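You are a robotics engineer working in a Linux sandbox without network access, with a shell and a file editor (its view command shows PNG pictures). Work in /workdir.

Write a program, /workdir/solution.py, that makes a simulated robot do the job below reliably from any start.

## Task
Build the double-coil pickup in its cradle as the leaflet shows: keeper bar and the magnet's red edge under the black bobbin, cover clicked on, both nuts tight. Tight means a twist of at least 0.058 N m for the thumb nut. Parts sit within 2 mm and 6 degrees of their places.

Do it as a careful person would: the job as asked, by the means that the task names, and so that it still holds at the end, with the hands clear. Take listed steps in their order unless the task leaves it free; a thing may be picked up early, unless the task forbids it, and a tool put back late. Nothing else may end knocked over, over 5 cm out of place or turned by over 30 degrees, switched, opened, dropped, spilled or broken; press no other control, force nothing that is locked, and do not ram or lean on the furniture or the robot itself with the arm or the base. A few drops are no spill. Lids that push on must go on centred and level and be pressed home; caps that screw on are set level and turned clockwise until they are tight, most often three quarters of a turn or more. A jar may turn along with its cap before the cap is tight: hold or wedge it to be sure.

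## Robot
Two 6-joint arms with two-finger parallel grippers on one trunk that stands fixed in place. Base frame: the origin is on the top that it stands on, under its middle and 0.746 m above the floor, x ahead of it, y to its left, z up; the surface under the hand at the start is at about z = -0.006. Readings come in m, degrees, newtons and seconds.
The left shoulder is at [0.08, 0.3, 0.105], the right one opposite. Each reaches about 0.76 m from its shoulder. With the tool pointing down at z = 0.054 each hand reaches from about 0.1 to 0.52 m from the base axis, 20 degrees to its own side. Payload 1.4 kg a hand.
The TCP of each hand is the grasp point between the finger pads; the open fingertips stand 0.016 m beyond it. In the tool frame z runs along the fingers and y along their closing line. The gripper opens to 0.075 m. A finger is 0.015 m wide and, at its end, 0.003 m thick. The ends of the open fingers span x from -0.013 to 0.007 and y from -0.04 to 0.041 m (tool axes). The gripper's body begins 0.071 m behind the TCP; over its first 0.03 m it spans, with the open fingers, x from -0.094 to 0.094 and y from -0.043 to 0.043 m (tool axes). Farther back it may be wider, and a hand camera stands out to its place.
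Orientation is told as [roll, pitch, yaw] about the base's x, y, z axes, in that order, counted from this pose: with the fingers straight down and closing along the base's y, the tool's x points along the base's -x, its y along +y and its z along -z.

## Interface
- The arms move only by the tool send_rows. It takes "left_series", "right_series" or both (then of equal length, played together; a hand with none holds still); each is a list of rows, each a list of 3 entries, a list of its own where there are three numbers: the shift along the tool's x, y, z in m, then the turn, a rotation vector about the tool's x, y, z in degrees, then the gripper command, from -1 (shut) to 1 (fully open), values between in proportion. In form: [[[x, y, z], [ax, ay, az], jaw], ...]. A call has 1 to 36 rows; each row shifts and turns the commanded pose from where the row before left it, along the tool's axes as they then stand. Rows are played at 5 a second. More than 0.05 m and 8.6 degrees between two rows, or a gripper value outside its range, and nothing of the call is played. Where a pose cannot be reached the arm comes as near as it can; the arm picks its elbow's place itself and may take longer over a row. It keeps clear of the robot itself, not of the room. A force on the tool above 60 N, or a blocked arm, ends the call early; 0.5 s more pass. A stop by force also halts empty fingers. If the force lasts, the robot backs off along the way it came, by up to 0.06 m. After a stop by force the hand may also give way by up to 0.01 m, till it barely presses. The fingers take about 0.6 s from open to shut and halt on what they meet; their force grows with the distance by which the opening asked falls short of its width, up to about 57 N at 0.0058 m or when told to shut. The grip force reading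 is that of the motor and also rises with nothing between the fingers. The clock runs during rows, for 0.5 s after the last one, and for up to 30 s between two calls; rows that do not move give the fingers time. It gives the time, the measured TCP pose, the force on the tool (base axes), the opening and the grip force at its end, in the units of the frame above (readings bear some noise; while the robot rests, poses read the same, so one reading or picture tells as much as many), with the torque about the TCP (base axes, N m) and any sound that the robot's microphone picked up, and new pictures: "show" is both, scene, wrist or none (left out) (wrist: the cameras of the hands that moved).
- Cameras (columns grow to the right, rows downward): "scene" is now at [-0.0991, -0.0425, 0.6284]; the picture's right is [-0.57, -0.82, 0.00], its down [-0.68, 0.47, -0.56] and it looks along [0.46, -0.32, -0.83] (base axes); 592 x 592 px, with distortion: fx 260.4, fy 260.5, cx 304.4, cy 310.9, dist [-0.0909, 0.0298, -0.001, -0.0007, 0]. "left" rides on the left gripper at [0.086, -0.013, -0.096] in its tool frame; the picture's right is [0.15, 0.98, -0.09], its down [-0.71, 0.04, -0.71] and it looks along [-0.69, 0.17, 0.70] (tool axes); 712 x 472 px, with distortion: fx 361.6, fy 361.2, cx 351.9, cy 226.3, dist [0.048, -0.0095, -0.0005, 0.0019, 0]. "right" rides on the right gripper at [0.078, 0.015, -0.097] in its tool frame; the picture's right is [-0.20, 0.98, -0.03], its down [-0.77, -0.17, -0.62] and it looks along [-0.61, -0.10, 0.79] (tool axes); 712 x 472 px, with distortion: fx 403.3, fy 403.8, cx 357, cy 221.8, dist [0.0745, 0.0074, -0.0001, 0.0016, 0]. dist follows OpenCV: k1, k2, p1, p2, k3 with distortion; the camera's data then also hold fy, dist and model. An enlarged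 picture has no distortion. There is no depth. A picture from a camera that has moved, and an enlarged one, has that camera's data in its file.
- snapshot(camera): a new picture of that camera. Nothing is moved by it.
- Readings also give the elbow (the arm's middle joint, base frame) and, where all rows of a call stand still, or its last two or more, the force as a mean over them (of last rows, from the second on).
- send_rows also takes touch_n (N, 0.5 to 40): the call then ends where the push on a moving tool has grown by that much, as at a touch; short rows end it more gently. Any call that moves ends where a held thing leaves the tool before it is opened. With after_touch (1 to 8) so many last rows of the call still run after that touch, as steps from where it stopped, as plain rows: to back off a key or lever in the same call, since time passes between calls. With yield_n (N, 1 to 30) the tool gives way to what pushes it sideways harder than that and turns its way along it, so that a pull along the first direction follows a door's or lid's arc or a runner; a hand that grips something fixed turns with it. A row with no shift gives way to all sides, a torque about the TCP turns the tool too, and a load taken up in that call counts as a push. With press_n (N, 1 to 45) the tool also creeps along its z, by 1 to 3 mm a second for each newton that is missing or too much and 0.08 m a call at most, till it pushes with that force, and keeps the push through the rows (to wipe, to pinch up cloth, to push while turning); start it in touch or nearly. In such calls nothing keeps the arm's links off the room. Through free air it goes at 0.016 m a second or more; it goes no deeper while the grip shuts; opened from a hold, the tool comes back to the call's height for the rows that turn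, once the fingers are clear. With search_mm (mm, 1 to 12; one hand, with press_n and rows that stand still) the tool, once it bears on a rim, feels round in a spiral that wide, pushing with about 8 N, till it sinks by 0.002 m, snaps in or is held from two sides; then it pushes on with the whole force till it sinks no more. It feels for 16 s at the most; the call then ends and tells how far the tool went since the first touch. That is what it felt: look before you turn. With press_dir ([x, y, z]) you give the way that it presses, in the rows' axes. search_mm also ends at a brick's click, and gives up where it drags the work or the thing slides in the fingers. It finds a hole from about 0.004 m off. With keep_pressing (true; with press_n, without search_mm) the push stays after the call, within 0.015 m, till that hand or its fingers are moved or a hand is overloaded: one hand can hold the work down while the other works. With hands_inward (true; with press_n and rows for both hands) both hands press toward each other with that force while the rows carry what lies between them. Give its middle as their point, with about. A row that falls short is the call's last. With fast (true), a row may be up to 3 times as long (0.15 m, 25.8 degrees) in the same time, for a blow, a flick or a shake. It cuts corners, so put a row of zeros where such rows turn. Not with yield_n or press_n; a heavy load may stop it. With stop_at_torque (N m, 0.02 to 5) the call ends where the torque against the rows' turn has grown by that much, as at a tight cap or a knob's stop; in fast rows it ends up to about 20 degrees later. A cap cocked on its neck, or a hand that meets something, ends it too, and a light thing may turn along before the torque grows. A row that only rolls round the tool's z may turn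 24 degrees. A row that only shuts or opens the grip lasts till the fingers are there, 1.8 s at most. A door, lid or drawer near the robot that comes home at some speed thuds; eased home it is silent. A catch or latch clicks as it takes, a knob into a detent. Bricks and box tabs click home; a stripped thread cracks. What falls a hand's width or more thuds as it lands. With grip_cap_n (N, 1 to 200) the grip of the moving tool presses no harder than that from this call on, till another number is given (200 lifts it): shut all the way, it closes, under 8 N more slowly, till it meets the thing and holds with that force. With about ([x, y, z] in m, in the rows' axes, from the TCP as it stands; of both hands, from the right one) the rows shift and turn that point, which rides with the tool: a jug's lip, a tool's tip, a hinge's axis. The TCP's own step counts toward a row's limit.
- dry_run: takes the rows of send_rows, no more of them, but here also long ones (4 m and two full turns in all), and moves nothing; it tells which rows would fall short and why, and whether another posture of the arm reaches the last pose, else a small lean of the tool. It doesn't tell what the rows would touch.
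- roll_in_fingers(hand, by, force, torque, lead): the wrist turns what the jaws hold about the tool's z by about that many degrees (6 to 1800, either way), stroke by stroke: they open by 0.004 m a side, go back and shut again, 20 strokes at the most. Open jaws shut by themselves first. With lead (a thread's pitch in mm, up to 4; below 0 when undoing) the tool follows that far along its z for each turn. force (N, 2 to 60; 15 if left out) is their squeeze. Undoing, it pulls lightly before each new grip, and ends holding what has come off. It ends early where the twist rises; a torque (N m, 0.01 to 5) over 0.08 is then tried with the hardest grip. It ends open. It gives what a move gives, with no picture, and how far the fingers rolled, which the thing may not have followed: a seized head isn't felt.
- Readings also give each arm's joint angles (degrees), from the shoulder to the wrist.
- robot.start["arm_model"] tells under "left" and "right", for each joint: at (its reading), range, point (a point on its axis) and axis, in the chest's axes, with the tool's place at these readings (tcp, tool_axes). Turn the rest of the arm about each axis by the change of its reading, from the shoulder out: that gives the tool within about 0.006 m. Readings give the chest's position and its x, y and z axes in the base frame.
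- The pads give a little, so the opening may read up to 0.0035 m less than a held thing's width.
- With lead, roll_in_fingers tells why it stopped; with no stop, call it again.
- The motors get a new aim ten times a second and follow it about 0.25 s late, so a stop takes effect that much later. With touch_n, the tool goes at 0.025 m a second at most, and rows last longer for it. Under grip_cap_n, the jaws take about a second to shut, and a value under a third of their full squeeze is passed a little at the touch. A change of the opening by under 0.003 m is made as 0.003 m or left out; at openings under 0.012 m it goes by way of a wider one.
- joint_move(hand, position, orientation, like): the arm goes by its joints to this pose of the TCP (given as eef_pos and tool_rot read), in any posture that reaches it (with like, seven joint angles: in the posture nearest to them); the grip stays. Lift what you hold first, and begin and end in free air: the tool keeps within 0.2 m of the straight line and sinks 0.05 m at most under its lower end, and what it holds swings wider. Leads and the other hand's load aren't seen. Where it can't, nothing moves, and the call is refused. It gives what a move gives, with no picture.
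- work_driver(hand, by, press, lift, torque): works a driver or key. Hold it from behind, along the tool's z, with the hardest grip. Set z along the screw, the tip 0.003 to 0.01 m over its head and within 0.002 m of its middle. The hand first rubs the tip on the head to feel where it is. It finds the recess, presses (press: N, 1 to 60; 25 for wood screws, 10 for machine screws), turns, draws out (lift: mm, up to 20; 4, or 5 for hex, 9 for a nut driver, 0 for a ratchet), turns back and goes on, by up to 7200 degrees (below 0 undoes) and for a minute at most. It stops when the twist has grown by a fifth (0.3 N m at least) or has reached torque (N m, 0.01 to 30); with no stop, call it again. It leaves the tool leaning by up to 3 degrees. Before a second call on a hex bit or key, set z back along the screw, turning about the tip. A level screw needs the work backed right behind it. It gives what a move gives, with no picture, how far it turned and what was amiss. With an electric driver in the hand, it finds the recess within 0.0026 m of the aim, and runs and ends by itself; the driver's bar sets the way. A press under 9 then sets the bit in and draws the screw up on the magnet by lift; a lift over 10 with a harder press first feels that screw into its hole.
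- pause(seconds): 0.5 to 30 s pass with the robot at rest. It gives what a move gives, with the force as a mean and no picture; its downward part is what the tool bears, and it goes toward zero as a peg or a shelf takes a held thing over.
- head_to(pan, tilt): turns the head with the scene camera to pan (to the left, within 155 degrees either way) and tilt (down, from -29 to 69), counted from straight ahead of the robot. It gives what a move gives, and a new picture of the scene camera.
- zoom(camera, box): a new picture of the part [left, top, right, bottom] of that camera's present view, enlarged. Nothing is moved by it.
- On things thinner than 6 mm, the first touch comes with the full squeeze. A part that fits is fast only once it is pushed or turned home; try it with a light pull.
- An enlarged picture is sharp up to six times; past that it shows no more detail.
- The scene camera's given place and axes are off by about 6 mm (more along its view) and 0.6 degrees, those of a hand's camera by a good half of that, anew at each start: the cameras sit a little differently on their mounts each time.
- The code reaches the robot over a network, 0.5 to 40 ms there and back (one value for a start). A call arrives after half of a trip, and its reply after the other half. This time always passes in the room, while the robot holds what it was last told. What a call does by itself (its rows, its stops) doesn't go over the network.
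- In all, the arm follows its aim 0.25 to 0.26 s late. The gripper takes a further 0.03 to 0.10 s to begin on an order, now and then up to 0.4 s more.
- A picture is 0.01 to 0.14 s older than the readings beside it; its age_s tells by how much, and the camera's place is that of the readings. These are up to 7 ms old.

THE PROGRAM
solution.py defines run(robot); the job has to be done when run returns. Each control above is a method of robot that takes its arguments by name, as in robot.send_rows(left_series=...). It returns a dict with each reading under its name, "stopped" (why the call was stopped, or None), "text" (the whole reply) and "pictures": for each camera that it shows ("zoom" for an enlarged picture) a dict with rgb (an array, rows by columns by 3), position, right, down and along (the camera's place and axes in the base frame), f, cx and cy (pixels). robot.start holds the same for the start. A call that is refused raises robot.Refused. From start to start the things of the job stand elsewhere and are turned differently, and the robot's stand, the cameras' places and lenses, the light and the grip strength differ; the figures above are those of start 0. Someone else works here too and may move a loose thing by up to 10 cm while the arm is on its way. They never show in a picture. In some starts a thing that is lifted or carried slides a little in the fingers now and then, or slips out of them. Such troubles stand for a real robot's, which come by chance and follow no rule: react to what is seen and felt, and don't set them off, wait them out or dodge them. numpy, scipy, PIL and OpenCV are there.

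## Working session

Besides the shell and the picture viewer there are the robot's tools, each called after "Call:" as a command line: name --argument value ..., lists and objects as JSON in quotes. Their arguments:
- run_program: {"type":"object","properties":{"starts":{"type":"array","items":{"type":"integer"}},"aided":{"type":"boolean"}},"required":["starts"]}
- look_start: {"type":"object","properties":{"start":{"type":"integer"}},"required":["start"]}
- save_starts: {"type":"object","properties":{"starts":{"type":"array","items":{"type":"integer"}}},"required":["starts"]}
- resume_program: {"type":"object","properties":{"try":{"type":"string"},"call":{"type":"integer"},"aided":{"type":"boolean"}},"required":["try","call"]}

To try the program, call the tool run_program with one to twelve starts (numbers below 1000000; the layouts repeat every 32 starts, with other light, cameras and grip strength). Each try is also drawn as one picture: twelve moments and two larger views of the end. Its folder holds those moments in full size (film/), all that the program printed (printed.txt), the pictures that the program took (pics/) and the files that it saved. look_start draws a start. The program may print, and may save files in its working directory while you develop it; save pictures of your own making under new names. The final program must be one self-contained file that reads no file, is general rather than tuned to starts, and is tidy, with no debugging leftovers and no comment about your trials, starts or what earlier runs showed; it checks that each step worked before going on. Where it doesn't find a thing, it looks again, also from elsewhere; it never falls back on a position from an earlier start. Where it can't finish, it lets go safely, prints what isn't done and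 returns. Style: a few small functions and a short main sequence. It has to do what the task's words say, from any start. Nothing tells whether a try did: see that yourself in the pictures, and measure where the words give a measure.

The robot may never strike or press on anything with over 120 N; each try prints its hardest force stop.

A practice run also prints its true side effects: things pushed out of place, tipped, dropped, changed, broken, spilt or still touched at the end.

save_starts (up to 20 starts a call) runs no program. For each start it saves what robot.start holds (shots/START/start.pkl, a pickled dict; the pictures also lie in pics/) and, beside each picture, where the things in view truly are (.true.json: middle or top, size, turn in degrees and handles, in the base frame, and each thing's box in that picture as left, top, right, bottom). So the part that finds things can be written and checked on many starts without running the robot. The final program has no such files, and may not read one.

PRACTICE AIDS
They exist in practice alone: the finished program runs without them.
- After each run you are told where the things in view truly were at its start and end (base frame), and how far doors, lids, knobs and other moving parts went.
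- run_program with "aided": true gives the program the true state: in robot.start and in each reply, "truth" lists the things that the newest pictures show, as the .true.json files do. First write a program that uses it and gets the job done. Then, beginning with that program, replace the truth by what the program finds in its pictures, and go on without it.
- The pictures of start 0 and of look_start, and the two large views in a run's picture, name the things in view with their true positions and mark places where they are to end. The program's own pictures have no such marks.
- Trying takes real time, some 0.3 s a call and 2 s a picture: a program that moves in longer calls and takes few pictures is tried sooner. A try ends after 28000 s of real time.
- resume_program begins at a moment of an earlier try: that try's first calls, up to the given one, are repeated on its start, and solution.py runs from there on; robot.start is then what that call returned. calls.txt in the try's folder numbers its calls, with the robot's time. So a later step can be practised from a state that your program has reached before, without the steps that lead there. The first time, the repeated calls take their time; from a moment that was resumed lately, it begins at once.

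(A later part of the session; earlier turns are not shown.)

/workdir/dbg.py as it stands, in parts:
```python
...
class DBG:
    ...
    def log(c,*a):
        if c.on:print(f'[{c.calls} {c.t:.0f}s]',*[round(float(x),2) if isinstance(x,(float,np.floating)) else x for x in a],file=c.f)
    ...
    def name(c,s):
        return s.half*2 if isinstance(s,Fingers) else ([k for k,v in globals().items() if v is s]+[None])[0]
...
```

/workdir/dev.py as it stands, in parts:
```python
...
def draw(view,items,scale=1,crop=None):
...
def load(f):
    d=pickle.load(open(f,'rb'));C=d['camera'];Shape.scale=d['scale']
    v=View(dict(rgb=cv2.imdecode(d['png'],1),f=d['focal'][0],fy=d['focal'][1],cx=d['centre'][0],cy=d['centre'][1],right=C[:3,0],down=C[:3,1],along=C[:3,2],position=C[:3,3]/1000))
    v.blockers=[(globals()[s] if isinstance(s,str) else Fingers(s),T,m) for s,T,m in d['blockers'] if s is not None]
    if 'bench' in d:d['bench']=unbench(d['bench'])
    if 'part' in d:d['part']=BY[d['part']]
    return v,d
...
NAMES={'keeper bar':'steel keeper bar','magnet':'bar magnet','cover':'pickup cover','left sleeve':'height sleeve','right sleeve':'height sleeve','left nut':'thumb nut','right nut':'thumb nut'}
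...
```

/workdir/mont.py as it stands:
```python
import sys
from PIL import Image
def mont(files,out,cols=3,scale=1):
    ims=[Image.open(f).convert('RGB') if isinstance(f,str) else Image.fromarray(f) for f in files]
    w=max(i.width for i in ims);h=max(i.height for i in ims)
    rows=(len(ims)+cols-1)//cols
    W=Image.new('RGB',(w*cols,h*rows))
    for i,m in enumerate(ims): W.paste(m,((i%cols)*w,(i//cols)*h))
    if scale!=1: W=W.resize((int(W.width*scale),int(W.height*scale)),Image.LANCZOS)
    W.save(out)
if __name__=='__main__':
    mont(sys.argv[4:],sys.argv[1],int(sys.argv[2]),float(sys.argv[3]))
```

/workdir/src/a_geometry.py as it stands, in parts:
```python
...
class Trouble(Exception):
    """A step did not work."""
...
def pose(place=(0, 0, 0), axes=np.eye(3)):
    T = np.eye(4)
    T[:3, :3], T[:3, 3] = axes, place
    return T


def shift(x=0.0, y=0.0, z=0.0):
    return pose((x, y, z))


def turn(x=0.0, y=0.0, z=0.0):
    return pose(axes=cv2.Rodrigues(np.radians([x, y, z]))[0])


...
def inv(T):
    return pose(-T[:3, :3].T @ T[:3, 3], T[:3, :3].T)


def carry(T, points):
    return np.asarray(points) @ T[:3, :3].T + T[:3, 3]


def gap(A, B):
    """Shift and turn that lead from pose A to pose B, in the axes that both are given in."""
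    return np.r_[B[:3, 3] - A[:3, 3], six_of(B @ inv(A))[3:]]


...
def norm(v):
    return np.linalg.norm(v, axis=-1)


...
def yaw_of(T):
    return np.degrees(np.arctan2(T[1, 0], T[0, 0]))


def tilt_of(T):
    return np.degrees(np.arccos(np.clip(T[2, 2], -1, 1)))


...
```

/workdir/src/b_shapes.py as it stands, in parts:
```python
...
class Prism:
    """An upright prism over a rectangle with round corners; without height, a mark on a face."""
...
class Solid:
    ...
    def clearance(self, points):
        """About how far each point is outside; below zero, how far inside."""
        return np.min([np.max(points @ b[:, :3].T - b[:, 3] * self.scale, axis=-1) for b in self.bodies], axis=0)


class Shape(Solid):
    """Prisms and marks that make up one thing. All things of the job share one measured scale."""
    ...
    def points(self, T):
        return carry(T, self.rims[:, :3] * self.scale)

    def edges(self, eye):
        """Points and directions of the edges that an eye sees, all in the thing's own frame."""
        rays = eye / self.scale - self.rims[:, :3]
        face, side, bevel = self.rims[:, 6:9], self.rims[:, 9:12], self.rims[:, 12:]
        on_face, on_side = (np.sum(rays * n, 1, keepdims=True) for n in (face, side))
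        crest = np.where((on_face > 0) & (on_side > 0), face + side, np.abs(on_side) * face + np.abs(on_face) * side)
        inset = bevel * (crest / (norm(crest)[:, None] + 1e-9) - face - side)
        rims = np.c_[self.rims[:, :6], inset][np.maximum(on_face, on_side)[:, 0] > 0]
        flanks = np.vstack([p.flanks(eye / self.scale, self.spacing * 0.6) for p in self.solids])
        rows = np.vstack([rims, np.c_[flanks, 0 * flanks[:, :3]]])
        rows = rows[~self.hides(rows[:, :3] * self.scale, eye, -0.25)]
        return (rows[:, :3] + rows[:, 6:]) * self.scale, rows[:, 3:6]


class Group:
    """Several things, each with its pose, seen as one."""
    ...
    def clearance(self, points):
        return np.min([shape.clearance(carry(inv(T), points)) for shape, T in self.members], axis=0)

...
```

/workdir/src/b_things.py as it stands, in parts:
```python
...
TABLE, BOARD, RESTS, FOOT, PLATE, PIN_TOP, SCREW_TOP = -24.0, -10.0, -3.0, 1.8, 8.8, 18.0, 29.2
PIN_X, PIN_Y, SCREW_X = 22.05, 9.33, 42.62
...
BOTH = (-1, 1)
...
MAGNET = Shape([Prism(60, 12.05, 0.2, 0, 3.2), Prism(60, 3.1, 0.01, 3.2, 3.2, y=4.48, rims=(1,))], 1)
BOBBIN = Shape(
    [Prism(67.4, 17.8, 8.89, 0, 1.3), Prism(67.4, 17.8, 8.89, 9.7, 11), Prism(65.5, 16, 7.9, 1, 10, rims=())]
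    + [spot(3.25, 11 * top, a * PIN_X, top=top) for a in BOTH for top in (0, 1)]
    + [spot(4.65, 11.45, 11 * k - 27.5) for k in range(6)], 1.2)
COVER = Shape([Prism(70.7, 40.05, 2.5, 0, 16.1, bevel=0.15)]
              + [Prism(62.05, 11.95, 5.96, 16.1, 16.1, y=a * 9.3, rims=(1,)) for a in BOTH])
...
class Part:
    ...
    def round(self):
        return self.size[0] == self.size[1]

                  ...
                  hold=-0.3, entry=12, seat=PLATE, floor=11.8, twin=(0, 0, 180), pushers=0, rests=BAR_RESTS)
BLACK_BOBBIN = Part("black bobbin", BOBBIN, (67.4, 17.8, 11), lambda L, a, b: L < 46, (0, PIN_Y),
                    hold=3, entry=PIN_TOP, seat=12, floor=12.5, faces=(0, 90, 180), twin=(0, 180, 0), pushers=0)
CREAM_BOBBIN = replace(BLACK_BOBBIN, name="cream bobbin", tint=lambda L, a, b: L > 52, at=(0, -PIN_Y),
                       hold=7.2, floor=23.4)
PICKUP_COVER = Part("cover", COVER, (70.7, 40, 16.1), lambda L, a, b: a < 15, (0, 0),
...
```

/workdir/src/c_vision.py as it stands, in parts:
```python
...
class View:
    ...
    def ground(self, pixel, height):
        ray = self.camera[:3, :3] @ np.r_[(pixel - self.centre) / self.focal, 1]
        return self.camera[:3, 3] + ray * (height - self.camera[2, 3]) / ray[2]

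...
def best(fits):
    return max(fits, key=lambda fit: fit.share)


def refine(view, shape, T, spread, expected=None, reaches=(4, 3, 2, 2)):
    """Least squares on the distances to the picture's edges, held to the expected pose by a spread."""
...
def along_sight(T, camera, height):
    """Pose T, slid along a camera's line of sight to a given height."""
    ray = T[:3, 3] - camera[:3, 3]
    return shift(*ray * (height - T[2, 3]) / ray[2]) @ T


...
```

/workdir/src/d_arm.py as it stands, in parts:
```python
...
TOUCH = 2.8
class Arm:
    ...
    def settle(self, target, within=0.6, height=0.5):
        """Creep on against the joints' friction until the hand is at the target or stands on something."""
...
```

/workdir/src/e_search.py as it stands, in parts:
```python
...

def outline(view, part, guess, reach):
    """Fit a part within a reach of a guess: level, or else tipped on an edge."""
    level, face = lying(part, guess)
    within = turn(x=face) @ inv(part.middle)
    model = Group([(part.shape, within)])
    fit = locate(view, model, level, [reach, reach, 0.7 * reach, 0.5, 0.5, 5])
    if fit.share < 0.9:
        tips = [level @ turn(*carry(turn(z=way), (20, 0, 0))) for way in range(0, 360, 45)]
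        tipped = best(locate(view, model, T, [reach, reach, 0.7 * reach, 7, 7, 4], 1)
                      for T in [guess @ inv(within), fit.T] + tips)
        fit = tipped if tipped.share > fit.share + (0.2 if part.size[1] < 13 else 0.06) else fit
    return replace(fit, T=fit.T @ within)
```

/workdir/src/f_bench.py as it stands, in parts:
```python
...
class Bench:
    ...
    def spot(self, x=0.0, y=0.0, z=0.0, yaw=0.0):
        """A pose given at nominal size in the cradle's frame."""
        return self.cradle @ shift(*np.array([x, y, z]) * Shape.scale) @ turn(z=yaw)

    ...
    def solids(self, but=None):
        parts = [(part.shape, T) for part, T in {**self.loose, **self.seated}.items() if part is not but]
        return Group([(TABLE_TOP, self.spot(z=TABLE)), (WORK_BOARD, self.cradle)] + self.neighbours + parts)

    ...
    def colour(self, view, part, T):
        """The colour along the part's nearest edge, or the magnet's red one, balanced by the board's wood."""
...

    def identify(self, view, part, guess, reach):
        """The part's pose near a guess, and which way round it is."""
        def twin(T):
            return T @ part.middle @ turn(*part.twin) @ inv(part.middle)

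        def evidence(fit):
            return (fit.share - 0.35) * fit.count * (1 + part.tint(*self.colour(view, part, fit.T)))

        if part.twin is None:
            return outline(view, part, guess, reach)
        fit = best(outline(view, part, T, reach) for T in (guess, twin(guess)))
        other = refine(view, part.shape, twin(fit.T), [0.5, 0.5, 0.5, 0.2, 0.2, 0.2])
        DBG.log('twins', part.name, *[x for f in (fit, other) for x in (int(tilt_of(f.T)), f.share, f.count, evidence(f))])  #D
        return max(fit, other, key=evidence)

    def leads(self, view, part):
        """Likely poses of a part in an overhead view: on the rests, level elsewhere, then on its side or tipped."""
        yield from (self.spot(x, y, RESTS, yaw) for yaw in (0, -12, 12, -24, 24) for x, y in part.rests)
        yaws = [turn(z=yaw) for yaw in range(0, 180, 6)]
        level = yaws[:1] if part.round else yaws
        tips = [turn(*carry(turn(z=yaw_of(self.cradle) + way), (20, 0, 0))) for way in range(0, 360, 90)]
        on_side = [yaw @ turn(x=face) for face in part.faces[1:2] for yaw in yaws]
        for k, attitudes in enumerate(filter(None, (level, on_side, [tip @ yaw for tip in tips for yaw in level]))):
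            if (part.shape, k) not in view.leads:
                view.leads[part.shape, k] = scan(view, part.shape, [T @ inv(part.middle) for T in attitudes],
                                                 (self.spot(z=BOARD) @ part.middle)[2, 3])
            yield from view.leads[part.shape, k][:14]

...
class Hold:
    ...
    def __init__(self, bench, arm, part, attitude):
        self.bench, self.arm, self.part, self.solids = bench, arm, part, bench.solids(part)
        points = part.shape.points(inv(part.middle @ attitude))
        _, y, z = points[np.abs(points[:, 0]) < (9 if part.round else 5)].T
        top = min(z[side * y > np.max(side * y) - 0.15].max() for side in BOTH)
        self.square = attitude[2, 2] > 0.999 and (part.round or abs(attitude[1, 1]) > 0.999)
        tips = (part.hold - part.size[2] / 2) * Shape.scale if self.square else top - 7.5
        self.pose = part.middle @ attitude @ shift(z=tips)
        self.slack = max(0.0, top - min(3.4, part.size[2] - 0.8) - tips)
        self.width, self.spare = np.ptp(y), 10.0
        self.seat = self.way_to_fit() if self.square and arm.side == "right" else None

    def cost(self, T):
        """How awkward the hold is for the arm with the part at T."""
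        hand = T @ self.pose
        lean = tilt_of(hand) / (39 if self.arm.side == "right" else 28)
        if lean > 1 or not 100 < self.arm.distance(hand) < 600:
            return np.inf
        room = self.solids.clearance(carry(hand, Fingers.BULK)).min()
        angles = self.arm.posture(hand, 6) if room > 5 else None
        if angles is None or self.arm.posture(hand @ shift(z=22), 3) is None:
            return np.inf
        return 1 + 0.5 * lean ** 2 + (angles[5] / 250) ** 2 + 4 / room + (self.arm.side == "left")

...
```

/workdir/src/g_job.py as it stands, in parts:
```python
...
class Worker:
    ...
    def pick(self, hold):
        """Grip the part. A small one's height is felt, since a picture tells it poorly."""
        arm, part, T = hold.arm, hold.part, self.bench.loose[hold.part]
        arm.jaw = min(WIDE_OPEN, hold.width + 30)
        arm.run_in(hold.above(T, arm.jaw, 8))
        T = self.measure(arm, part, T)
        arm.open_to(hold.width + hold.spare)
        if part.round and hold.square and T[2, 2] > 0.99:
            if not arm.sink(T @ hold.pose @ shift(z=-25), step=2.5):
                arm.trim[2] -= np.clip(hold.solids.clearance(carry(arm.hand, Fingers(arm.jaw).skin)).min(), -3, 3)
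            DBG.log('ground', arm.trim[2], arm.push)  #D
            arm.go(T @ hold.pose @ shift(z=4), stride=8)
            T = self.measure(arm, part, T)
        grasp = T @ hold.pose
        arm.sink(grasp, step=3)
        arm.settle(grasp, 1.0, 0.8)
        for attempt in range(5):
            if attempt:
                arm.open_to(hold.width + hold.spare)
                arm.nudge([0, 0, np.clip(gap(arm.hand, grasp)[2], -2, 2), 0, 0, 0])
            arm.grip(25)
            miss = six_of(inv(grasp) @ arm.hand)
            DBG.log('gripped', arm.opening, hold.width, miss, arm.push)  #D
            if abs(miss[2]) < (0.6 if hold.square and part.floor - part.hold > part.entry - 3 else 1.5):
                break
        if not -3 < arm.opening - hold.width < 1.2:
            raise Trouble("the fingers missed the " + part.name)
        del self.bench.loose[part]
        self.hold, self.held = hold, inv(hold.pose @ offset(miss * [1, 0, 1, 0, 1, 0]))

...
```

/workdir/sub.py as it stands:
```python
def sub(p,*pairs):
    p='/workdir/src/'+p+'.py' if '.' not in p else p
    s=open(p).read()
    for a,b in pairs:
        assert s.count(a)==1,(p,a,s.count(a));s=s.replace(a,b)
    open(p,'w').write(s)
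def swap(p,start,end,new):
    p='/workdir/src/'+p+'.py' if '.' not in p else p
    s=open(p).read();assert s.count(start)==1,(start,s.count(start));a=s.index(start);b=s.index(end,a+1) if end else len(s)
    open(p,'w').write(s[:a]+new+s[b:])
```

```bash
cd /workdir && ./L 75 "FOUND black|PLAN|hover|SLID|laid|TROUBLE|TEXT|INSPECT|spent|gripped|board now|cost" 150 | grep -v snapshot | awk -F'[[ ]' '$2>=130 || /FOUND/' | head -70
```

```text
[41 69s] FOUND black bobbin 41 [0.51 0.48 0.48 0.45 0.72 0.44 0.54 0.66] [-280. 111. -13. -2. 122. 125.] [12. -0. 3.]
[157 268s] INSPECT magnet 0.72 0.83 291 [-0.8 -0.5 1.3 0.1 -0.7 -0.2] [45. 55. 31.]
[157 268s] PLAN black bobbin 20 right [1. -2. 5. -87. -28. 28.] spare 10 lean 31.3 [-138. -163. -15. 0. 127. 127.]
[160 288s] hover black bobbin 0.6 [-0.2 -1.4 -3.5 3.8 2.7 3.4] tilt 90.09
[176 314s] gripped 10.5 11.29 [1.97 -0.37 2.5 -0.13 -0.2 -0.06] -0.16
[179 319s] gripped 11.0 11.29 [-0.56 -0.45 -0.53 -0.19 -0.01 0.02] -0.46
[189 338s] laid [0.8 3.3 0.8 0.5 -0.3 -0.2] 3.07
[191 340s] PLAN black bobbin 49 right [0. -3. 3. -42. -42. -83.] spare 10 lean 36.0 [-137. -159. -21. 6. -24. -148.]
[194 362s] hover black bobbin 0.7 [-0.5 8.8 -4. 12.3 0.5 178.8] tilt 82.24
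[194 362s] PLAN black bobbin 52 right [0. -3. 5. -69. 69. 69.] spare 10 lean 7.89 [-143. -155. -15. 81. 47. 47.]
[197 384s] hover black bobbin 0.63 [0.7 -1.3 4.6 -13. -0.6 -179.4] tilt 90.42
[197 384s] PLAN black bobbin 14 right [0. -5. 5. -90. -0. -0.] spare 10 lean 0.42 [-138. -163. -15. 0. 127. 127.]
[200 408s] hover black bobbin 0.62 [1.1 4.8 -2.5 -7.2 9.7 179.3] tilt 93.57
[200 408s] PLAN black bobbin 15 right [0. -5. 5. -0. 127. 127.] spare 10 lean 7.87 [-141. -153. -15. 88. 24. 24.]
[203 427s] hover black bobbin 0.62 [1.9 1.2 -7. 5. -2. 0.4] tilt 96.61
[225 462s] gripped 11.0 11.29 [0.73 0.68 5.98 0.57 0.09 -0.19] 6.09
[228 467s] gripped 11.2 11.29 [0.94 0.63 5.56 0.66 0.07 0.01] 6.99
[231 471s] gripped 11.0 11.29 [0.75 -0.31 5.3 0.26 0.05 0.01] 8.59
[234 475s] gripped 11.0 11.29 [0.83 -0.2 5.54 0.07 0.15 -0.08] 8.69
[237 480s] gripped 11.0 11.29 [0.65 -0.6 5.06 -0.03 0.13 0.02] 11.19
[253 506s] laid [-0.2 -0.3 -7.4 -0.1 -0.2 0.1] 6.0
[255 509s] PLAN black bobbin 48 right [0. -3. 3. -42. 42. 83.] spare 10 lean 36.0 [-138. -156. -21. 18. -0. -0.]
[258 530s] hover black bobbin 0.69 [7.7 -9. -0.5 -0.1 0.1 179.8] tilt 89.99
[258 530s] PLAN black bobbin 14 right [0. -5. 5. -90. -0. -0.] spare 10 lean 0.09 [-138. -163. -15. 0. 127. 127.]
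[261 553s] hover black bobbin 0.57 [-1.6 5. -2.7 -8.1 -0.6 179.6] tilt 94.03
[261 553s] PLAN black bobbin 54 right [0. -2. 6. -82. 82. 60.] spare 10 lean 14.3 [-143. -155. -12. 97. 56. 41.]
[264 578s] hover black bobbin 0.63 [0.2 -4.4 4.1 7.2 0.1 -179.6] tilt 90.62
[264 578s] PLAN black bobbin 53 right [0. -6. 5. -69. -69. -69.] spare 10 lean 0.62 [-138. -163. -12. 0. 146. 106.]
[267 599s] hover black bobbin 0.72 [0.7 0.6 -1. -1. 0.4 -0.4] tilt 91.57
[273 609s] gripped 65.5 66.42 [-0.33 0.08 0.25 -0.06 -0.11 0.06] 0.31
[282 625s] laid [-0.9 0. 0.9 -0. 0.2 -0.] 2.85
[284 627s] PLAN black bobbin 49 right [0. -3. 3. -42. -42. -83.] spare 10 lean 36.0 [-137. -159. -21. 6. -24. -148.]
[287 645s] hover black bobbin 0.71 [-2.2 -3.2 -3. 21.9 6.5 -0.4] tilt 91.47
[287 645s] PLAN black bobbin 18 right [-1. -4. 5. -89. 14. -14.] spare 10 lean 5.0 [-138. -163. -15. 0. 127. 127.]
[290 669s] hover black bobbin 0.64 [0.2 10.3 -1.6 -4.2 27.5 -177.] tilt 92.83
[290 669s] PLAN black bobbin 15 right [0. -3. 5. -0. 127. 127.] spare 10 lean 5.72 [-141. -153. -15. 88. 24. 24.]
[293 690s] hover black bobbin 0.65 [1. -1.2 -2.6 3.9 -2.4 0.4] tilt 96.0
[301 704s] gripped 11.0 11.29 [-0.43 1.53 3.61 0.65 -0.21 0.1] 3.0
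[304 709s] gripped 11.0 11.29 [-0.06 -1.35 3.46 -0.15 -0.25 0.1] 3.6
[307 713s] gripped 11.5 11.29 [0.27 -2.44 3.39 -0.62 -0.35 -0.02] 5.2
[310 717s] gripped 11.2 11.29 [0.28 -2.42 3.73 -0.63 -0.46 0.06] 6.6
[313 722s] gripped 11.0 11.29 [0.2 -0.95 2.73 -0.13 -0.43 -0.03] 4.8
[326 743s] laid [0.6 0.4 -7. 0.2 -0.3 -0.] 3.6
[328 746s] TROUBLE the black bobbin cannot be taken
[330 748s] PLAN black bobbin 48 right [0. -3. 3. -42. 42. 83.] spare 10 lean 36.0 [-138. -156. -21. 18. -0. -0.]
[333 769s] hover black bobbin 0.68 [7.6 -7.3 -0.6 -0.1 0.2 179.7] tilt 90.02
[333 769s] PLAN black bobbin 14 right [0. -5. 5. -90. -0. -0.] spare 10 lean 0.12 [-138. -163. -15. 0. 127. 127.]
[336 793s] hover black bobbin 0.6 [-4. 7.6 -4.2 -11.2 3.3 179.3] tilt 93.87
[336 793s] PLAN black bobbin 19 right [-1. -2. 5. 19. 118. 118.] spare 10 lean 12.32 [-141. -153. -15. 88. 24. 24.]
[339 814s] hover black bobbin 0.57 [-3.8 5.4 -2.5 4.1 -1.6 0.3] tilt 97.81
[347 830s] gripped 11.0 11.29 [0.67 0.94 3.13 0.12 0.08 -0.19] 3.13
[350 834s] gripped 11.0 11.29 [0.2 -2.19 2.25 -0.36 0.06 -0.2] 5.73
[353 839s] gripped 13.5 11.29 [0.62 -3.88 2.25 -1.11 -0.01 -0.02] 6.43
[356 843s] gripped 11.0 11.29 [0.48 -3.17 2.03 -0.96 -0.06 -0.23] 8.83
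[359 848s] gripped 11.0 11.29 [0.72 -2.91 2.02 -0.93 -0.18 -0.15] 8.23
[373 870s] laid [0.7 0.8 -4.4 0.3 -0.4 -0.1] 3.77
[375 873s] PLAN black bobbin 48 right [0. -3. 3. -42. 42. 83.] spare 10 lean 36.0 [-138. -156. -21. 18. -0. -0.]
[378 895s] hover black bobbin 0.68 [12.8 -12.2 -0.6 -0.1 0.1 179.7] tilt 89.99
[378 895s] PLAN black bobbin 14 right [0. -5. 5. -90. -0. -0.] spare 10 lean 0.12 [-138. -163. -15. 0. 127. 127.]
[381 918s] hover black bobbin 0.58 [-2.2 4.8 0.3 -3.2 -11.4 -0.8] tilt 83.76
[381 918s] PLAN black bobbin 16 right [1. -4. 5. -89. -14. 14.] spare 10 lean 9.94 [-138. -163. -15. 0. 127. 127.]
[384 939s] hover black bobbin 0.62 [1.7 -4.6 1. 3.3 11.4 0.8] tilt 89.93
[384 939s] PLAN black bobbin 53 right [0. -6. 5. -69. -69. -69.] spare 10 lean 0.11 [-138. -163. -12. 0. 146. 106.]
[387 961s] hover black bobbin 0.73 [0.5 1.1 -0.7 -1. 1.1 -0.3] tilt 91.44
[393 971s] gripped 65.5 66.42 [-0.3 0.11 0.02 0.05 0.15 -0.06] -0.54
[405 992s] laid [-0.6 0.2 -0. 0.3 0.1 -0.] 4.53
[407 994s] PLAN black bobbin 49 right [0. -3. 3. -42. -42. -83.] spare 10 lean 36.0 [-137. -159. -21. 6. -24. -148.]
[410 1012s] hover black bobbin 0.6 [-6.6 -0.3 -3.2 -0.2 0.7 0.1] tilt 90.7
[429 1044s] gripped 33.3 66.42 [-5.49 -7.01 17.94 -0.31 0.88 -0.24] 5.53
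[432 1050s] gripped 33.3 66.42 [-8.15 -4.61 17.95 0.32 1.89 -0.72] 5.63
```

```bash
cd /workdir && rm -f tmp/a.png; D=runs/028_start75/dbg; python3 mont.py tmp/a.png 3 0.75 $D/0160_hover.jpg $D/0194_hover.jpg $D/0197_hover.jpg $D/0200_hover.jpg $D/0203_hover.jpg $D/0258_hover.jpg $D/0267_hover.jpg $D/0287_hover.jpg $D/0410_hover.jpg
```

```text
(no output)
```

View /workdir/tmp/a.png

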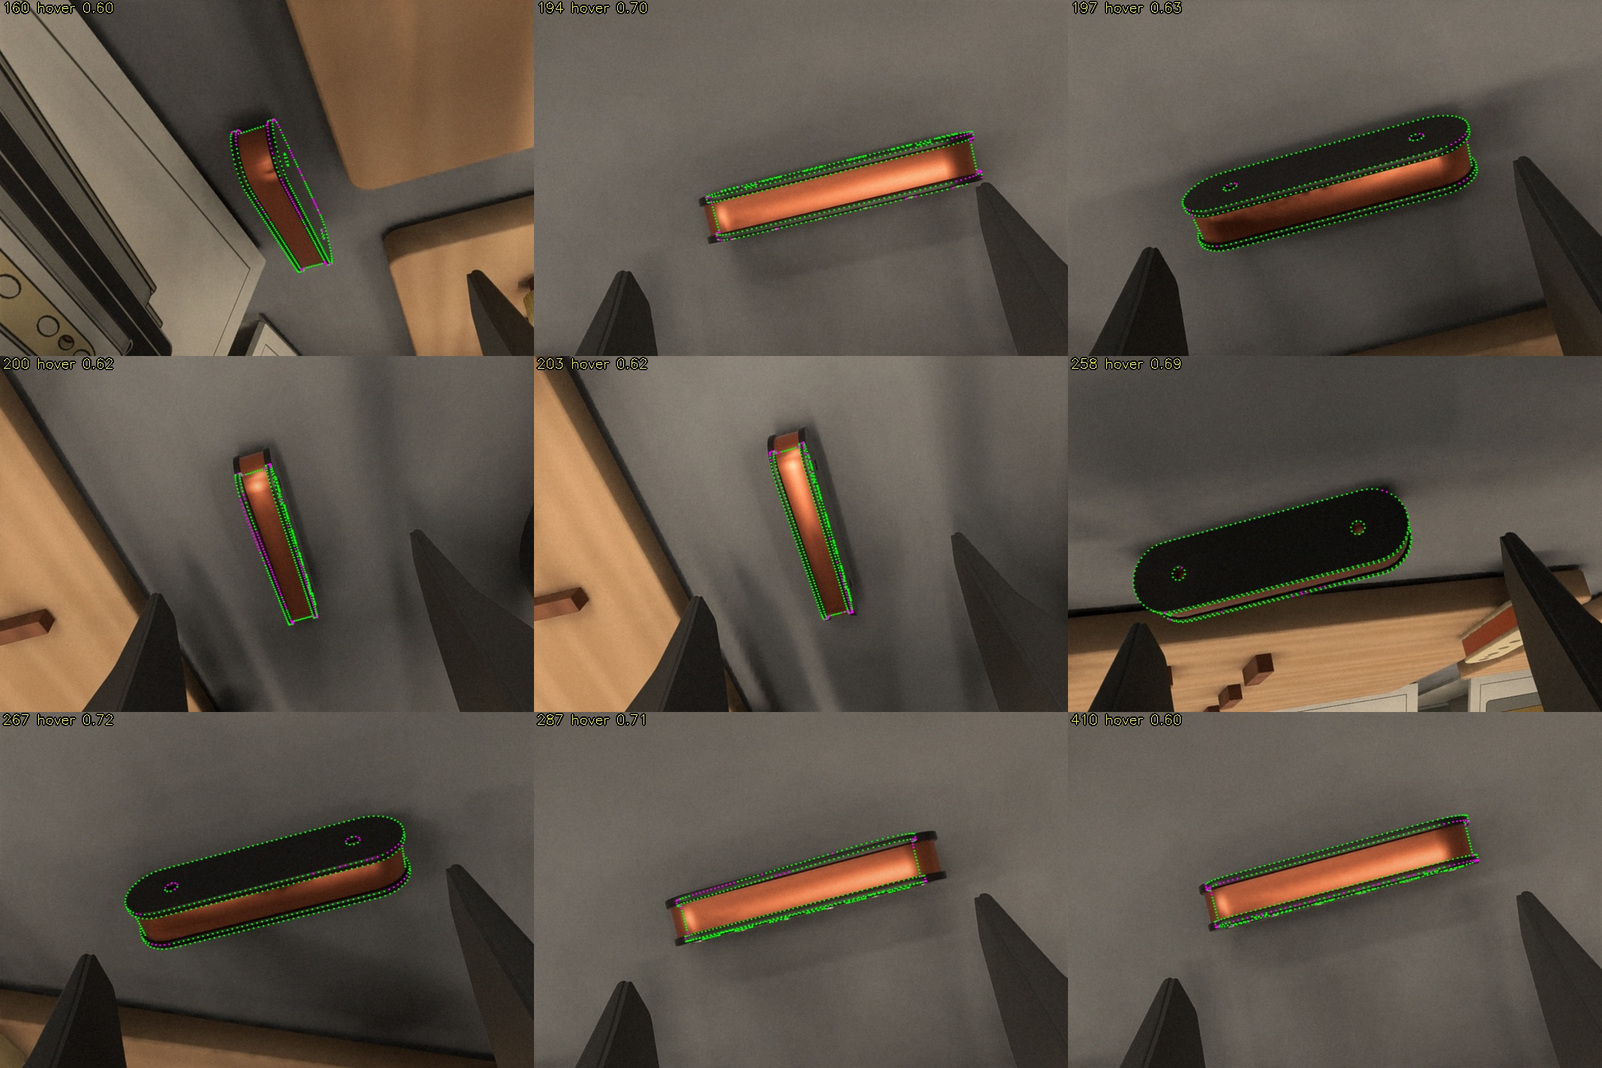

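```bash
cd /workdir
cat > t5.py <<'E'
# hover fits against truth
from dev import *
def truth_of(d,b):
    t=d['truth'];p=d['part'];n=NAMES.get(p.name,p.name)
    if n not in t or 'humbucker work board' not in t:return None
    w=t['humbucker work board'][0];W=shift(*np.array(w['centre'])*1000)@turn(z=yaw_of(b.cradle))@shift(z=17*Shape.scale)
    return [carry(inv(W),np.array(x['centre'])*1000) for x in t[n]]
if __name__=='__main__':
  for f in sorted(glob.glob(sys.argv[1]))[int(sys.argv[2]):int(sys.argv[3])]:
    v,d=load(f);b=d['bench'];p=d['part'];t0=time.time()
    fit=b.identify(v,p,d['guess'],4);m=(inv(b.cradle)@fit.T@p.middle)[:3,3];tr=truth_of(d,b)
    e=min((m-x for x in tr),key=norm) if tr else 0
    eye=carry(inv(fit.T@p.middle),v.camera[:3,3])
    print(f[-14:-10],p.name[:6],round(fit.share,2),'err',np.round(e,1),'tilt',round(tilt_of(fit.T)),round(np.degrees(np.arcsin(fit.T[2,0]))),'face',round(eye[2]/norm(eye),2),'flip',norm(gap(d['guess'],fit.T)[3:])>90,round(time.time()-t0,1))
E
./P <<'E'
from sub import *
sub('b_shapes',("""        rims = np.c_[self.rims[:, :6], inset][np.maximum(on_face, on_side)[:, 0] > 0]
""","""        grazing = np.where(norm(side) > 0, 0, 0.2 * norm(rays))
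        rims = np.c_[self.rims[:, :6], inset][np.maximum(on_face, on_side)[:, 0] > grazing]
"""))
sub('e_search',("def outline(view, part, guess, reach):\n    \"\"\"Fit a part within a reach of a guess: level, or else tipped on an edge.\"\"\"","def outline(view, part, guess, reach, flat):\n    \"\"\"Fit a part within a reach of a guess: level, or else tipped, which is unlikely on flat ground.\"\"\""),
("    if fit.share < 0.9:\n","    needed = fit.share + (0.25 if flat or part.size[1] < 13 else 0.06)\n    if needed < 0.95:\n"),
("fit.share + (0.2 if part.size[1] < 13 else 0.06) else fit","needed else fit"))
swap('f_bench','    def identify(','    def leads(','''    def flat_under(self, part, T):
        """Whether the ground is all of one height under a part."""
        places = part.shape.points(T)[::7, None] * [1, 1, 0]
        column = carry(shift(z=self.cradle[2, 3]), [(0, 0, z) for z in range(-20, 25, 3)])
        return np.ptp(np.sum(self.solids(part).clearance(places + column) < 0, axis=1)) == 0

    def identify(self, view, part, guess, reach):
        """The part's pose near a guess; the other way round only if the picture clearly tells so."""
        def twin(T):
            return T @ part.middle @ turn(*part.twin) @ inv(part.middle)

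        def evidence(fit):
            expected = norm(gap(guess, fit.T)[3:]) < 90
            return (fit.share - 0.35) * fit.count * (1 + part.tint(*self.colour(view, part, fit.T))) + 10 * expected

        guesses = (guess, twin(guess)) if part.twin else (guess,)
        fit = best(outline(view, part, T, reach, self.flat_under(part, guess)) for T in guesses)
        if part.twin is None:
            return fit
        other = refine(view, part.shape, twin(fit.T), [0.5, 0.5, 0.5, 0.2, 0.2, 0.2])
        DBG.log('twins', part.name, *[x for f in (fit, other) for x in (int(tilt_of(f.T)), f.share, f.count, evidence(f))])  #D
        return max(fit, other, key=evidence)

''')
E
python3 t5.py 'runs/028_start75/dbg/*_hover.pkl' 3 26; grep -h twins runs/028_start*/log.txt | awk '{print $4,$(NF-4),$NF}' | head -70 | tr '\n' ';'
```

```text
0160 black  0.6 err [ 2.2 -1.1  7.6] tilt 90 -1 face -0.16 flip False 1.6
0194 black  0.53 err [-1.5 -0.4  3.8] tilt 90 0 face 0.04 flip False 1.5
0197 black  0.63 err [ 0.2 -0.7  9.5] tilt 90 0 face -0.45 flip True 1.6
0200 black  0.49 err [ 1.  -0.1  9.7] tilt 90 0 face -0.11 flip False 1.6
0203 black  0.47 err [-2.   1.5  4.5] tilt 90 0 face 0.18 flip False 1.4
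0258 black  0.69 err [1.1 0.7 8.3] tilt 90 0 face -0.92 flip True 1.6
0261 black  0.45 err [0.8 1.3 9.3] tilt 90 0 face 0.12 flip True 1.5
0264 black  0.63 err [ 0.1 -0.5  9.7] tilt 91 0 face -0.32 flip True 1.6
0267 black  0.63 err [-0.2  0.1  9. ] tilt 90 0 face -0.54 flip False 1.6
0287 black  0.55 err [-1.1 -0.4  4. ] tilt 90 0 face -0.06 flip True 1.5
0290 black  0.51 err [1.2 0.3 9.4] tilt 90 0 face -0.1 flip False 1.3
0293 black  0.5 err [-4.2  1.6  2.5] tilt 90 0 face 0.17 flip False 1.3
0333 black  0.68 err [2.4 1.3 8.3] tilt 90 0 face -0.92 flip True 1.5
0336 black  0.44 err [1.6 1.4 9.2] tilt 90 0 face -0.12 flip False 1.5
0339 black  0.51 err [1.  0.3 8.9] tilt 90 0 face -0.16 flip True 1.5
0378 black  0.69 err [2.3 0.5 8.3] tilt 90 0 face -0.91 flip True 1.5
0381 black  0.47 err [1.9 1.2 9.2] tilt 90 0 face -0.12 flip False 1.5
0384 black  0.62 err [2.  0.2 9.5] tilt 90 0 face -0.2 flip False 1.5
0387 black  0.63 err [1.2 0.7 9. ] tilt 90 0 face -0.56 flip False 1.6
0410 black  0.48 err [-1.4 -1.2  3.7] tilt 91 0 face 0.08 flip False 1.6
0446 black  0.5 err [1.5 0.3 9.3] tilt 90 0 face -0.12 flip False 1.5
0449 black  0.52 err [0.9 0.5 8.4] tilt 90 0 face -0.16 flip True 1.5
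0476 black  0.7 err [2.5 1.3 8.6] tilt 90 0 face -0.91 flip True 1.0
magnet 122.23 100.23;magnet 438.3 181.16;black 199.12 108.08;black 269.0 133.29;black 334.09 227.51;black 315.9 226.64;black 301.62 174.42;cream 448.1 344.7;left 132.62 -2.84;right 134.7 -6.98;right 138.09 -2.84;magnet 366.3 134.81;black 152.09 99.37;black 286.36 146.98;black 144.6 210.71;black 188.1 123.11;black 272.16 133.29;black 189.32 119.95;black 206.93 132.03;black 138.19 188.85;black 295.23 158.01;black 295.95 167.8;black 92.79 11.13;black 98.21 24.69;black 355.06 267.47;black 340.36 217.66;black 440.83 346.38;cream 214.63 157.23;left 135.78 -16.45;right 117.89 -6.65;magnet 51.12 19.77;magnet 122.92 89.85;magnet 424.57 161.69;black 293.59 150.22;black 261.1 142.2;black 238.44 141.31;black 234.26 127.06;black 277.85 158.19;black 224.0 140.42;black 290.28 159.45;black 242.23 103.06;cream 387.73 467.01;left 135.96 12.25;right 133.88 10.18;right 138.31 12.97;magnet 387.21 151.3;black 183.53 144.42;black 301.21 164.15;black 205.33 97.97;black 238.03 147.88;black 240.9 124.94;black 228.66 119.7;black 198.24 89.32;black 207.15 115.16;black 269.31 160.4;black 312.71 177.99;black 255.53 133.28;black 268.03 124.04;black 219.02 109.51;black 222.29 61.1;black 176.76 43.11;black 198.46 57.43;black 215.14 100.4;black 170.07 160.52;black 194.61 112.45;black 277.56 162.83;black 220.96 121.06;black 273.04 159.1;black 203.02 67.39;black 229.9 99.55;
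```

```bash
cd /workdir && ./P <<'E'
from dev import *
ims=[]
for n in ('0194','0410','0203'):
    v,d=load(f'runs/028_start75/dbg/{n}_hover.pkl');b=d['bench'];p=d['part']
    fit=b.identify(v,p,d['guess'],4);T=along_sight(fit.T,v.camera,b.spot(z=TABLE+8.9)[2,3])
    W=Group([(BOBBIN,pose(axes=T[:3,:3]))]);f=refine(v,W,shift(*T[:3,3]),[1,1,.01,.01,.01,1]);print(fit.share,f.share,gap(fit.T,T))
    ims.append(draw(v,[(W,f.T)],3,(1300,480) if n!='0203' else (1300,800)))
cv2.imwrite('tmp/a.png',np.vstack(ims[:2])[...,::-1])
E
```

```text
0.5334281650071124 0.5072992700729927 [0.32 0.32 5.13 0.   0.   0.  ]
0.5234270414993305 0.5632183908045977 [-0.11 -0.15 -1.05  0.    0.    0.  ]
0.44952893674293404 0.5043227665706052 [-0.07 -0.25  0.49  0.    0.    0.  ]
```

View /workdir/tmp/a.png

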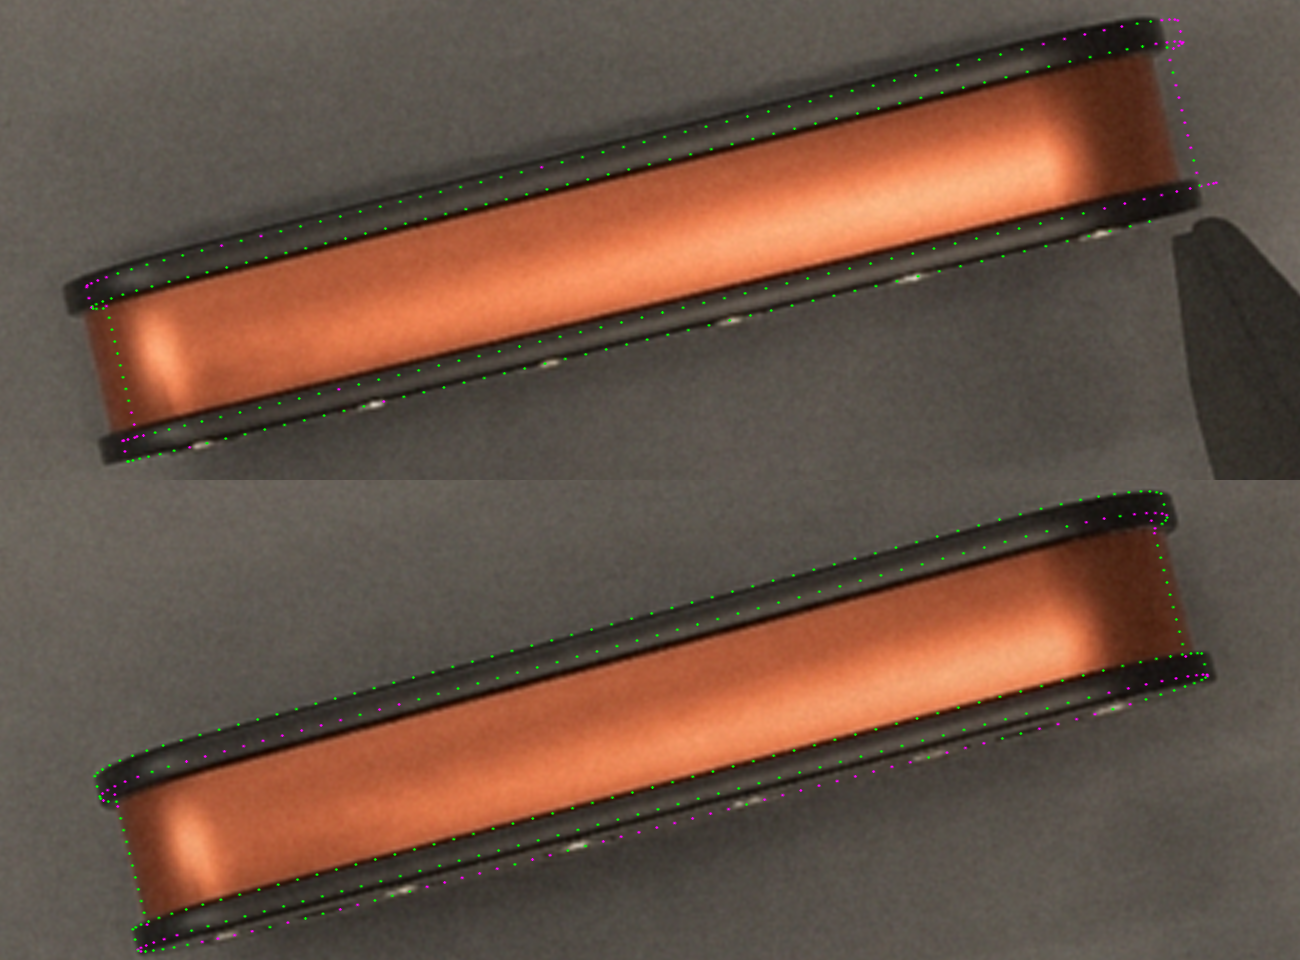

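```bash
cd /workdir && ./P <<'E'
from dev import *
V=[]
for f in sorted(glob.glob('runs/028_start75/dbg/*_hover.pkl'))[4:24:2]+glob.glob('runs/028_start66/dbg/*_hover.pkl')+glob.glob('runs/026_start*/dbg/*_hover.pkl'):
    if 'bobbin' not in pickle.load(open(f,'rb'))['part']:continue
    v,d=load(f);b=d['bench'];p=d['part'];fit=b.identify(v,p,d['guess'],4)
    if fit.share<.43:continue
    T=along_sight(fit.T,v.camera,b.spot(z=TABLE+8.9)[2,3]) if '75' in f[:17] else fit.T
    V.append((v,T,Shape.scale))
print(len(V))
def mk(p):return Shape([Prism(p[0],p[1],p[1]/2-.01,0,p[2],bevel=p[9]),Prism(p[0],p[1],p[1]/2-.01,p[3]-p[2],p[3],bevel=p[9]),Prism(p[4],p[5],p[5]/2-.1,1,10,rims=())]+[spot(p[6],p[3]*top,a*PIN_X,top=top) for a in BOTH for top in (0,1)]+[spot(p[7],p[8],11*k-27.5) for k in range(6)],1.2)
def sc(p,show=0):
    s=mk(p);r=[]
    for i,(v,T,k) in enumerate(V):
        Shape.scale=k;f=(locate if show else refine)(v,s,T,[1,1,1,.2,.2,.5]);r.append(f.share)
        if show:V[i]=(v,f.T,k)
    if show:print(np.round(r,2))
    return np.mean(r)
p=np.array([67.4,17.8,1.3,11,65.5,16,3.25,4.65,11.45,0]);print(sc(p));p[2]=1.6;b=sc(p,1)
for it in range(3):
    for i in range(10):
        for dlt in (-.2,-.08,.08,.2):
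            q=p.copy();q[i]+=dlt;s=sc(q)
            if s>b+.001:b,p=s,q
    b=sc(p,1);print(p,b);b=sc(p)
E
```

```text
20
0.6700306153727357
[0.74 0.6  0.69 0.81 0.71 0.6  0.61 0.73 0.69 0.64 0.84 0.71 0.61 0.68 0.89 0.76 0.81 0.87 0.92 0.94]
[0.84 0.8  0.8  0.75 0.74 0.84 0.8  0.8  0.84 0.77 0.82 0.83 0.7  0.79 0.9  0.73 0.8  0.76 0.93 0.88]
[67.2  17.6   1.88 11.28 65.78 16.    3.25  4.65 11.45  0.  ] 0.8075198428502354
[0.89 0.81 0.8  0.69 0.76 0.83 0.8  0.82 0.85 0.81 0.84 0.84 0.7  0.78 0.9  0.74 0.82 0.76 0.94 0.85]
[67.2  17.52  1.88 11.28 65.7  16.    3.25  4.65 11.45 -0.08] 0.8111820450505445
[0.9  0.8  0.8  0.69 0.78 0.83 0.8  0.81 0.85 0.82 0.82 0.83 0.73 0.76 0.92 0.71 0.84 0.72 0.94 0.88]
[67.   17.52  1.88 11.28 65.7  16.    3.25  4.65 11.45 -0.08] 0.8116122182787098
```

```bash
cd /workdir && ./P <<'E'
from sub import *
swap('b_things','BOBBIN = Shape(','COVER = ','''BOBBIN = Shape(
    [Prism(67.25, 17.65, 8.8, z, z + 1.85) for z in (0, 9.4)] + [Prism(65.7, 16, 7.9, 1, 10, rims=())]
    + [spot(3.25, 11.25 * top, a * PIN_X, top=top) for a in BOTH for top in (0, 1)]
    + [spot(4.65, 11.5, 11 * k - 27.5) for k in range(6)], 1.2)
''')
sub('b_things',("(67.4, 17.8, 11)","(67.25, 17.65, 11.25)"),("hold=7.2, floor=23.4)","hold=7.3, floor=23.5)"))
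sub('f_bench',("""            expected = norm(gap(guess, fit.T)[3:]) < 90
            return (fit.share - 0.35) * fit.count * (1 + part.tint(*self.colour(view, part, fit.T))) + 10 * expected
""","""            expected = norm(gap(guess, one.T)[3:]) < 90 and abs(fit.count - other.count) < 20
            return (one.share - 0.35 + 0.1 * expected) * one.count * (1 + part.tint(*self.colour(view, part, one.T)))
"""),("def evidence(fit):","def evidence(one):"),
("""        self.width, self.spare = np.ptp(y), 10.0
""","""        self.width, self.spare = np.ptp(y), 10.0
        eye = (inv(part.middle) @ self.pose @ arm.camera)[:3, 3]
        self.handicap = (arm.side == "left") + 0.2 * (abs(eye[2]) < 0.22 * norm(eye))
"""),(""" + 4 / room + (self.arm.side == "left")""",""" + 4 / room + self.handicap"""))
sub('g_job',("""        arm.settle(grasp, 1.0, 0.8)
""","""        arm.settle(grasp, 1.0, 0.8)
        if gap(grasp, arm.hand)[2] > 5:
            raise Trouble("the fingers do not get down to the " + part.name)
"""),("""            if abs(miss[2]) < (0.6 if hold.square and part.floor - part.hold > part.entry - 3 else 1.5):
                break
""","""            exact = hold.square and part.floor - part.hold > part.entry - 3
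            if abs(miss[2]) < (0.6 if exact else 1.5) or (miss[2] > 0 and arm.push > TOUCH + 1):
                break
"""))
E
python3 t5.py 'runs/028_start75/dbg/*_hover.pkl' 3 26 | cut -d' ' -f1,4- | sed 's/  */ /g'; python3 t5.py 'runs/028_start66/dbg/*_hover.pkl' 3 10; cat t2.py
```

```text
0160 0.81 err [ 0. -0.7 6.2] tilt 90 0 face -0.16 flip False 0.4
0194 0.84 err [-0.5 -0.1 10. ] tilt 90 0 face 0.04 flip False 0.4
0197 0.71 err [ 0.2 -0.5 9.3] tilt 90 0 face -0.45 flip True 1.0
0200 0.78 err [0.4 0.1 8.7] tilt 90 0 face -0.12 flip False 0.4
0203 0.85 err [1.2 0.3 8.6] tilt 90 0 face 0.18 flip False 0.3
0258 0.75 err [0.9 0.8 8.2] tilt 90 0 face -0.92 flip True 1.0
0261 0.79 err [0.5 1.2 8.9] tilt 90 0 face -0.12 flip False 0.4
0264 0.74 err [ 0.1 -0.3 9.3] tilt 90 0 face -0.32 flip True 0.9
0267 0.84 err [-0.3 0.2 8.8] tilt 90 0 face -0.55 flip False 0.9
0287 0.74 err [-0.4 0.1 10.2] tilt 90 0 face 0.07 flip False 0.4
0290 0.83 err [0.5 0.5 8.6] tilt 90 0 face -0.11 flip False 0.3
0293 0.8 err [0.5 0.1 8.3] tilt 90 0 face 0.17 flip False 0.3
0333 0.78 err [2.3 1.5 8.1] tilt 90 0 face -0.92 flip True 1.0
0336 0.79 err [1.3 1.3 8.7] tilt 90 0 face -0.12 flip False 0.4
0339 0.82 err [0.5 0.1 8.4] tilt 90 0 face 0.16 flip False 0.4
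0378 0.8 err [2.2 0.7 8.1] tilt 90 0 face -0.91 flip True 1.0
0381 0.77 err [1.6 1.1 8.7] tilt 90 0 face -0.12 flip False 0.4
0384 0.84 err [1.3 0.1 8.7] tilt 90 0 face -0.2 flip False 0.4
0387 0.82 err [1.1 0.9 8.8] tilt 90 0 face -0.56 flip False 0.9
0410 0.74 err [-0.7 -0.3 9.6] tilt 90 0 face 0.09 flip False 0.4
0446 0.8 err [1. 0.5 8.6] tilt 90 0 face -0.12 flip False 0.4
0449 0.81 err [0.8 0.5 8.3] tilt 90 0 face 0.16 flip False 0.4
0476 0.79 err [2.3 1.5 8.4] tilt 90 0 face -0.91 flip True 1.0
0155 black  0.73 err [3.  4.1 9.3] tilt 90 0 face 0.19 flip False 1.5
0158 black  0.79 err [1.1 4.1 9.5] tilt 90 0 face 0.52 flip False 0.4
0180 black  0.77 err [1.4 0.5 8. ] tilt 90 0 face 0.91 flip False 0.4
0206 black  0.89 err [1.  2.1 9.1] tilt 0 0 face 0.86 flip False 0.4
0245 cream  0.83 err [-0.2  1.5 10. ] tilt 0 0 face 0.89 flip False 0.4
0276 cover 0.74 err [-2.  -0.2  9.5] tilt 0 0 face 0.79 flip False 0.2
0304 cover 0.6 err [-1.2 -0.3  8.3] tilt 0 0 face 0.92 flip False 0.6
from dev import *
for s in [int(a) for a in sys.argv[1:]]:
    DBG.on=True;DBG.calls=0;DBG.f=open(f'tmp/find{s}.txt','w',buffering=1);v,T,b=benched(s);out=[];t=time.time();errs={}
    for p in PARTS:b.search(v,p)
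    b.tell_bars_apart(v)
    for p in PARTS:
        if p in b.loose and NAMES.get(p.name,p.name) in T:
            m=(b.loose[p]@p.middle)[:3,3];u=min(T[NAMES.get(p.name,p.name)],key=lambda u:norm(m-np.array(u['centre'])*1000));errs[p]=m-np.array(u['centre'])*1000,u
    e0=np.median([e for e,u in errs.values()],0)
    for p in PARTS:
        if p not in errs:out.append(p.name+(' MISSING' if p not in b.loose else ' ?'));continue
        e,u=errs[p]
        if norm(e-e0)>3.5 or abs(tilt_of(b.loose[p])-u['tilt'])>6:out.append('%s %s tilt %.0f/%d'%(p.name,(e-e0).round(),tilt_of(b.loose[p]),u['tilt']))
    print(s,'%.0fs'%(time.time()-t),' | '.join(out),flush=True)
    pickle.dump({p.name:P for p,P in b.loose.items()},open(f'tmp/loose{s}.pkl','wb'))
```

```bash
cd /workdir && sed -i 's/tell_bars_apart(v)/tell_bars_apart()/' t2.py && (OMP_NUM_THREADS=1 python3 t2.py 32 33 34 35 37 43 44 > tmp/o1 2>&1 & OMP_NUM_THREADS=1 python3 t2.py 45 46 48 49 50 56 62 > tmp/o2 2>&1; wait; cat tmp/o1 tmp/o2)
```

```text
32 39s cover [  5. -12. -15.] tilt 0/0 | left sleeve MISSING | right sleeve MISSING | mounting ring MISSING | left nut MISSING | right nut MISSING
33 36s cover [  6.  -9. -13.] tilt 0/0 | left sleeve MISSING | right sleeve MISSING | mounting ring MISSING | left nut MISSING | right nut MISSING
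34 27s black bobbin [-373. -322.   11.] tilt 81/90 | cream bobbin [3. 2. 0.] tilt 0/0
35 23s black bobbin MISSING
37 36s cover [  8.  -6. -15.] tilt 0/0 | left sleeve MISSING | right sleeve MISSING | mounting ring MISSING | left nut MISSING | right nut MISSING
43 25s black bobbin [ 1. -0.  2.] tilt 129/90 | cover [  6.  -0. -13.] tilt 0/0 | right nut [-4. -0.  0.] tilt 0/0
44 37s cover MISSING | right sleeve MISSING
45 23s cover MISSING | left sleeve [ 4. -1. -0.] tilt 0/0 | right sleeve MISSING | left nut [4. 0. 0.] tilt 0/0 | right nut [5. 0. 0.] tilt 0/0
46 32s black bobbin MISSING
48 25s right sleeve MISSING
49 27s left sleeve MISSING | right sleeve MISSING | mounting ring MISSING | left nut MISSING | right nut MISSING
50 22s cream bobbin [0. 1. 1.] tilt 11/19
56 40s cream bobbin [-1.  0.  5.] tilt 90/90
62 34s black bobbin [ 3.  1. -1.] tilt 0/0 | cream bobbin [ 3.  4. -1.] tilt 0/0
```

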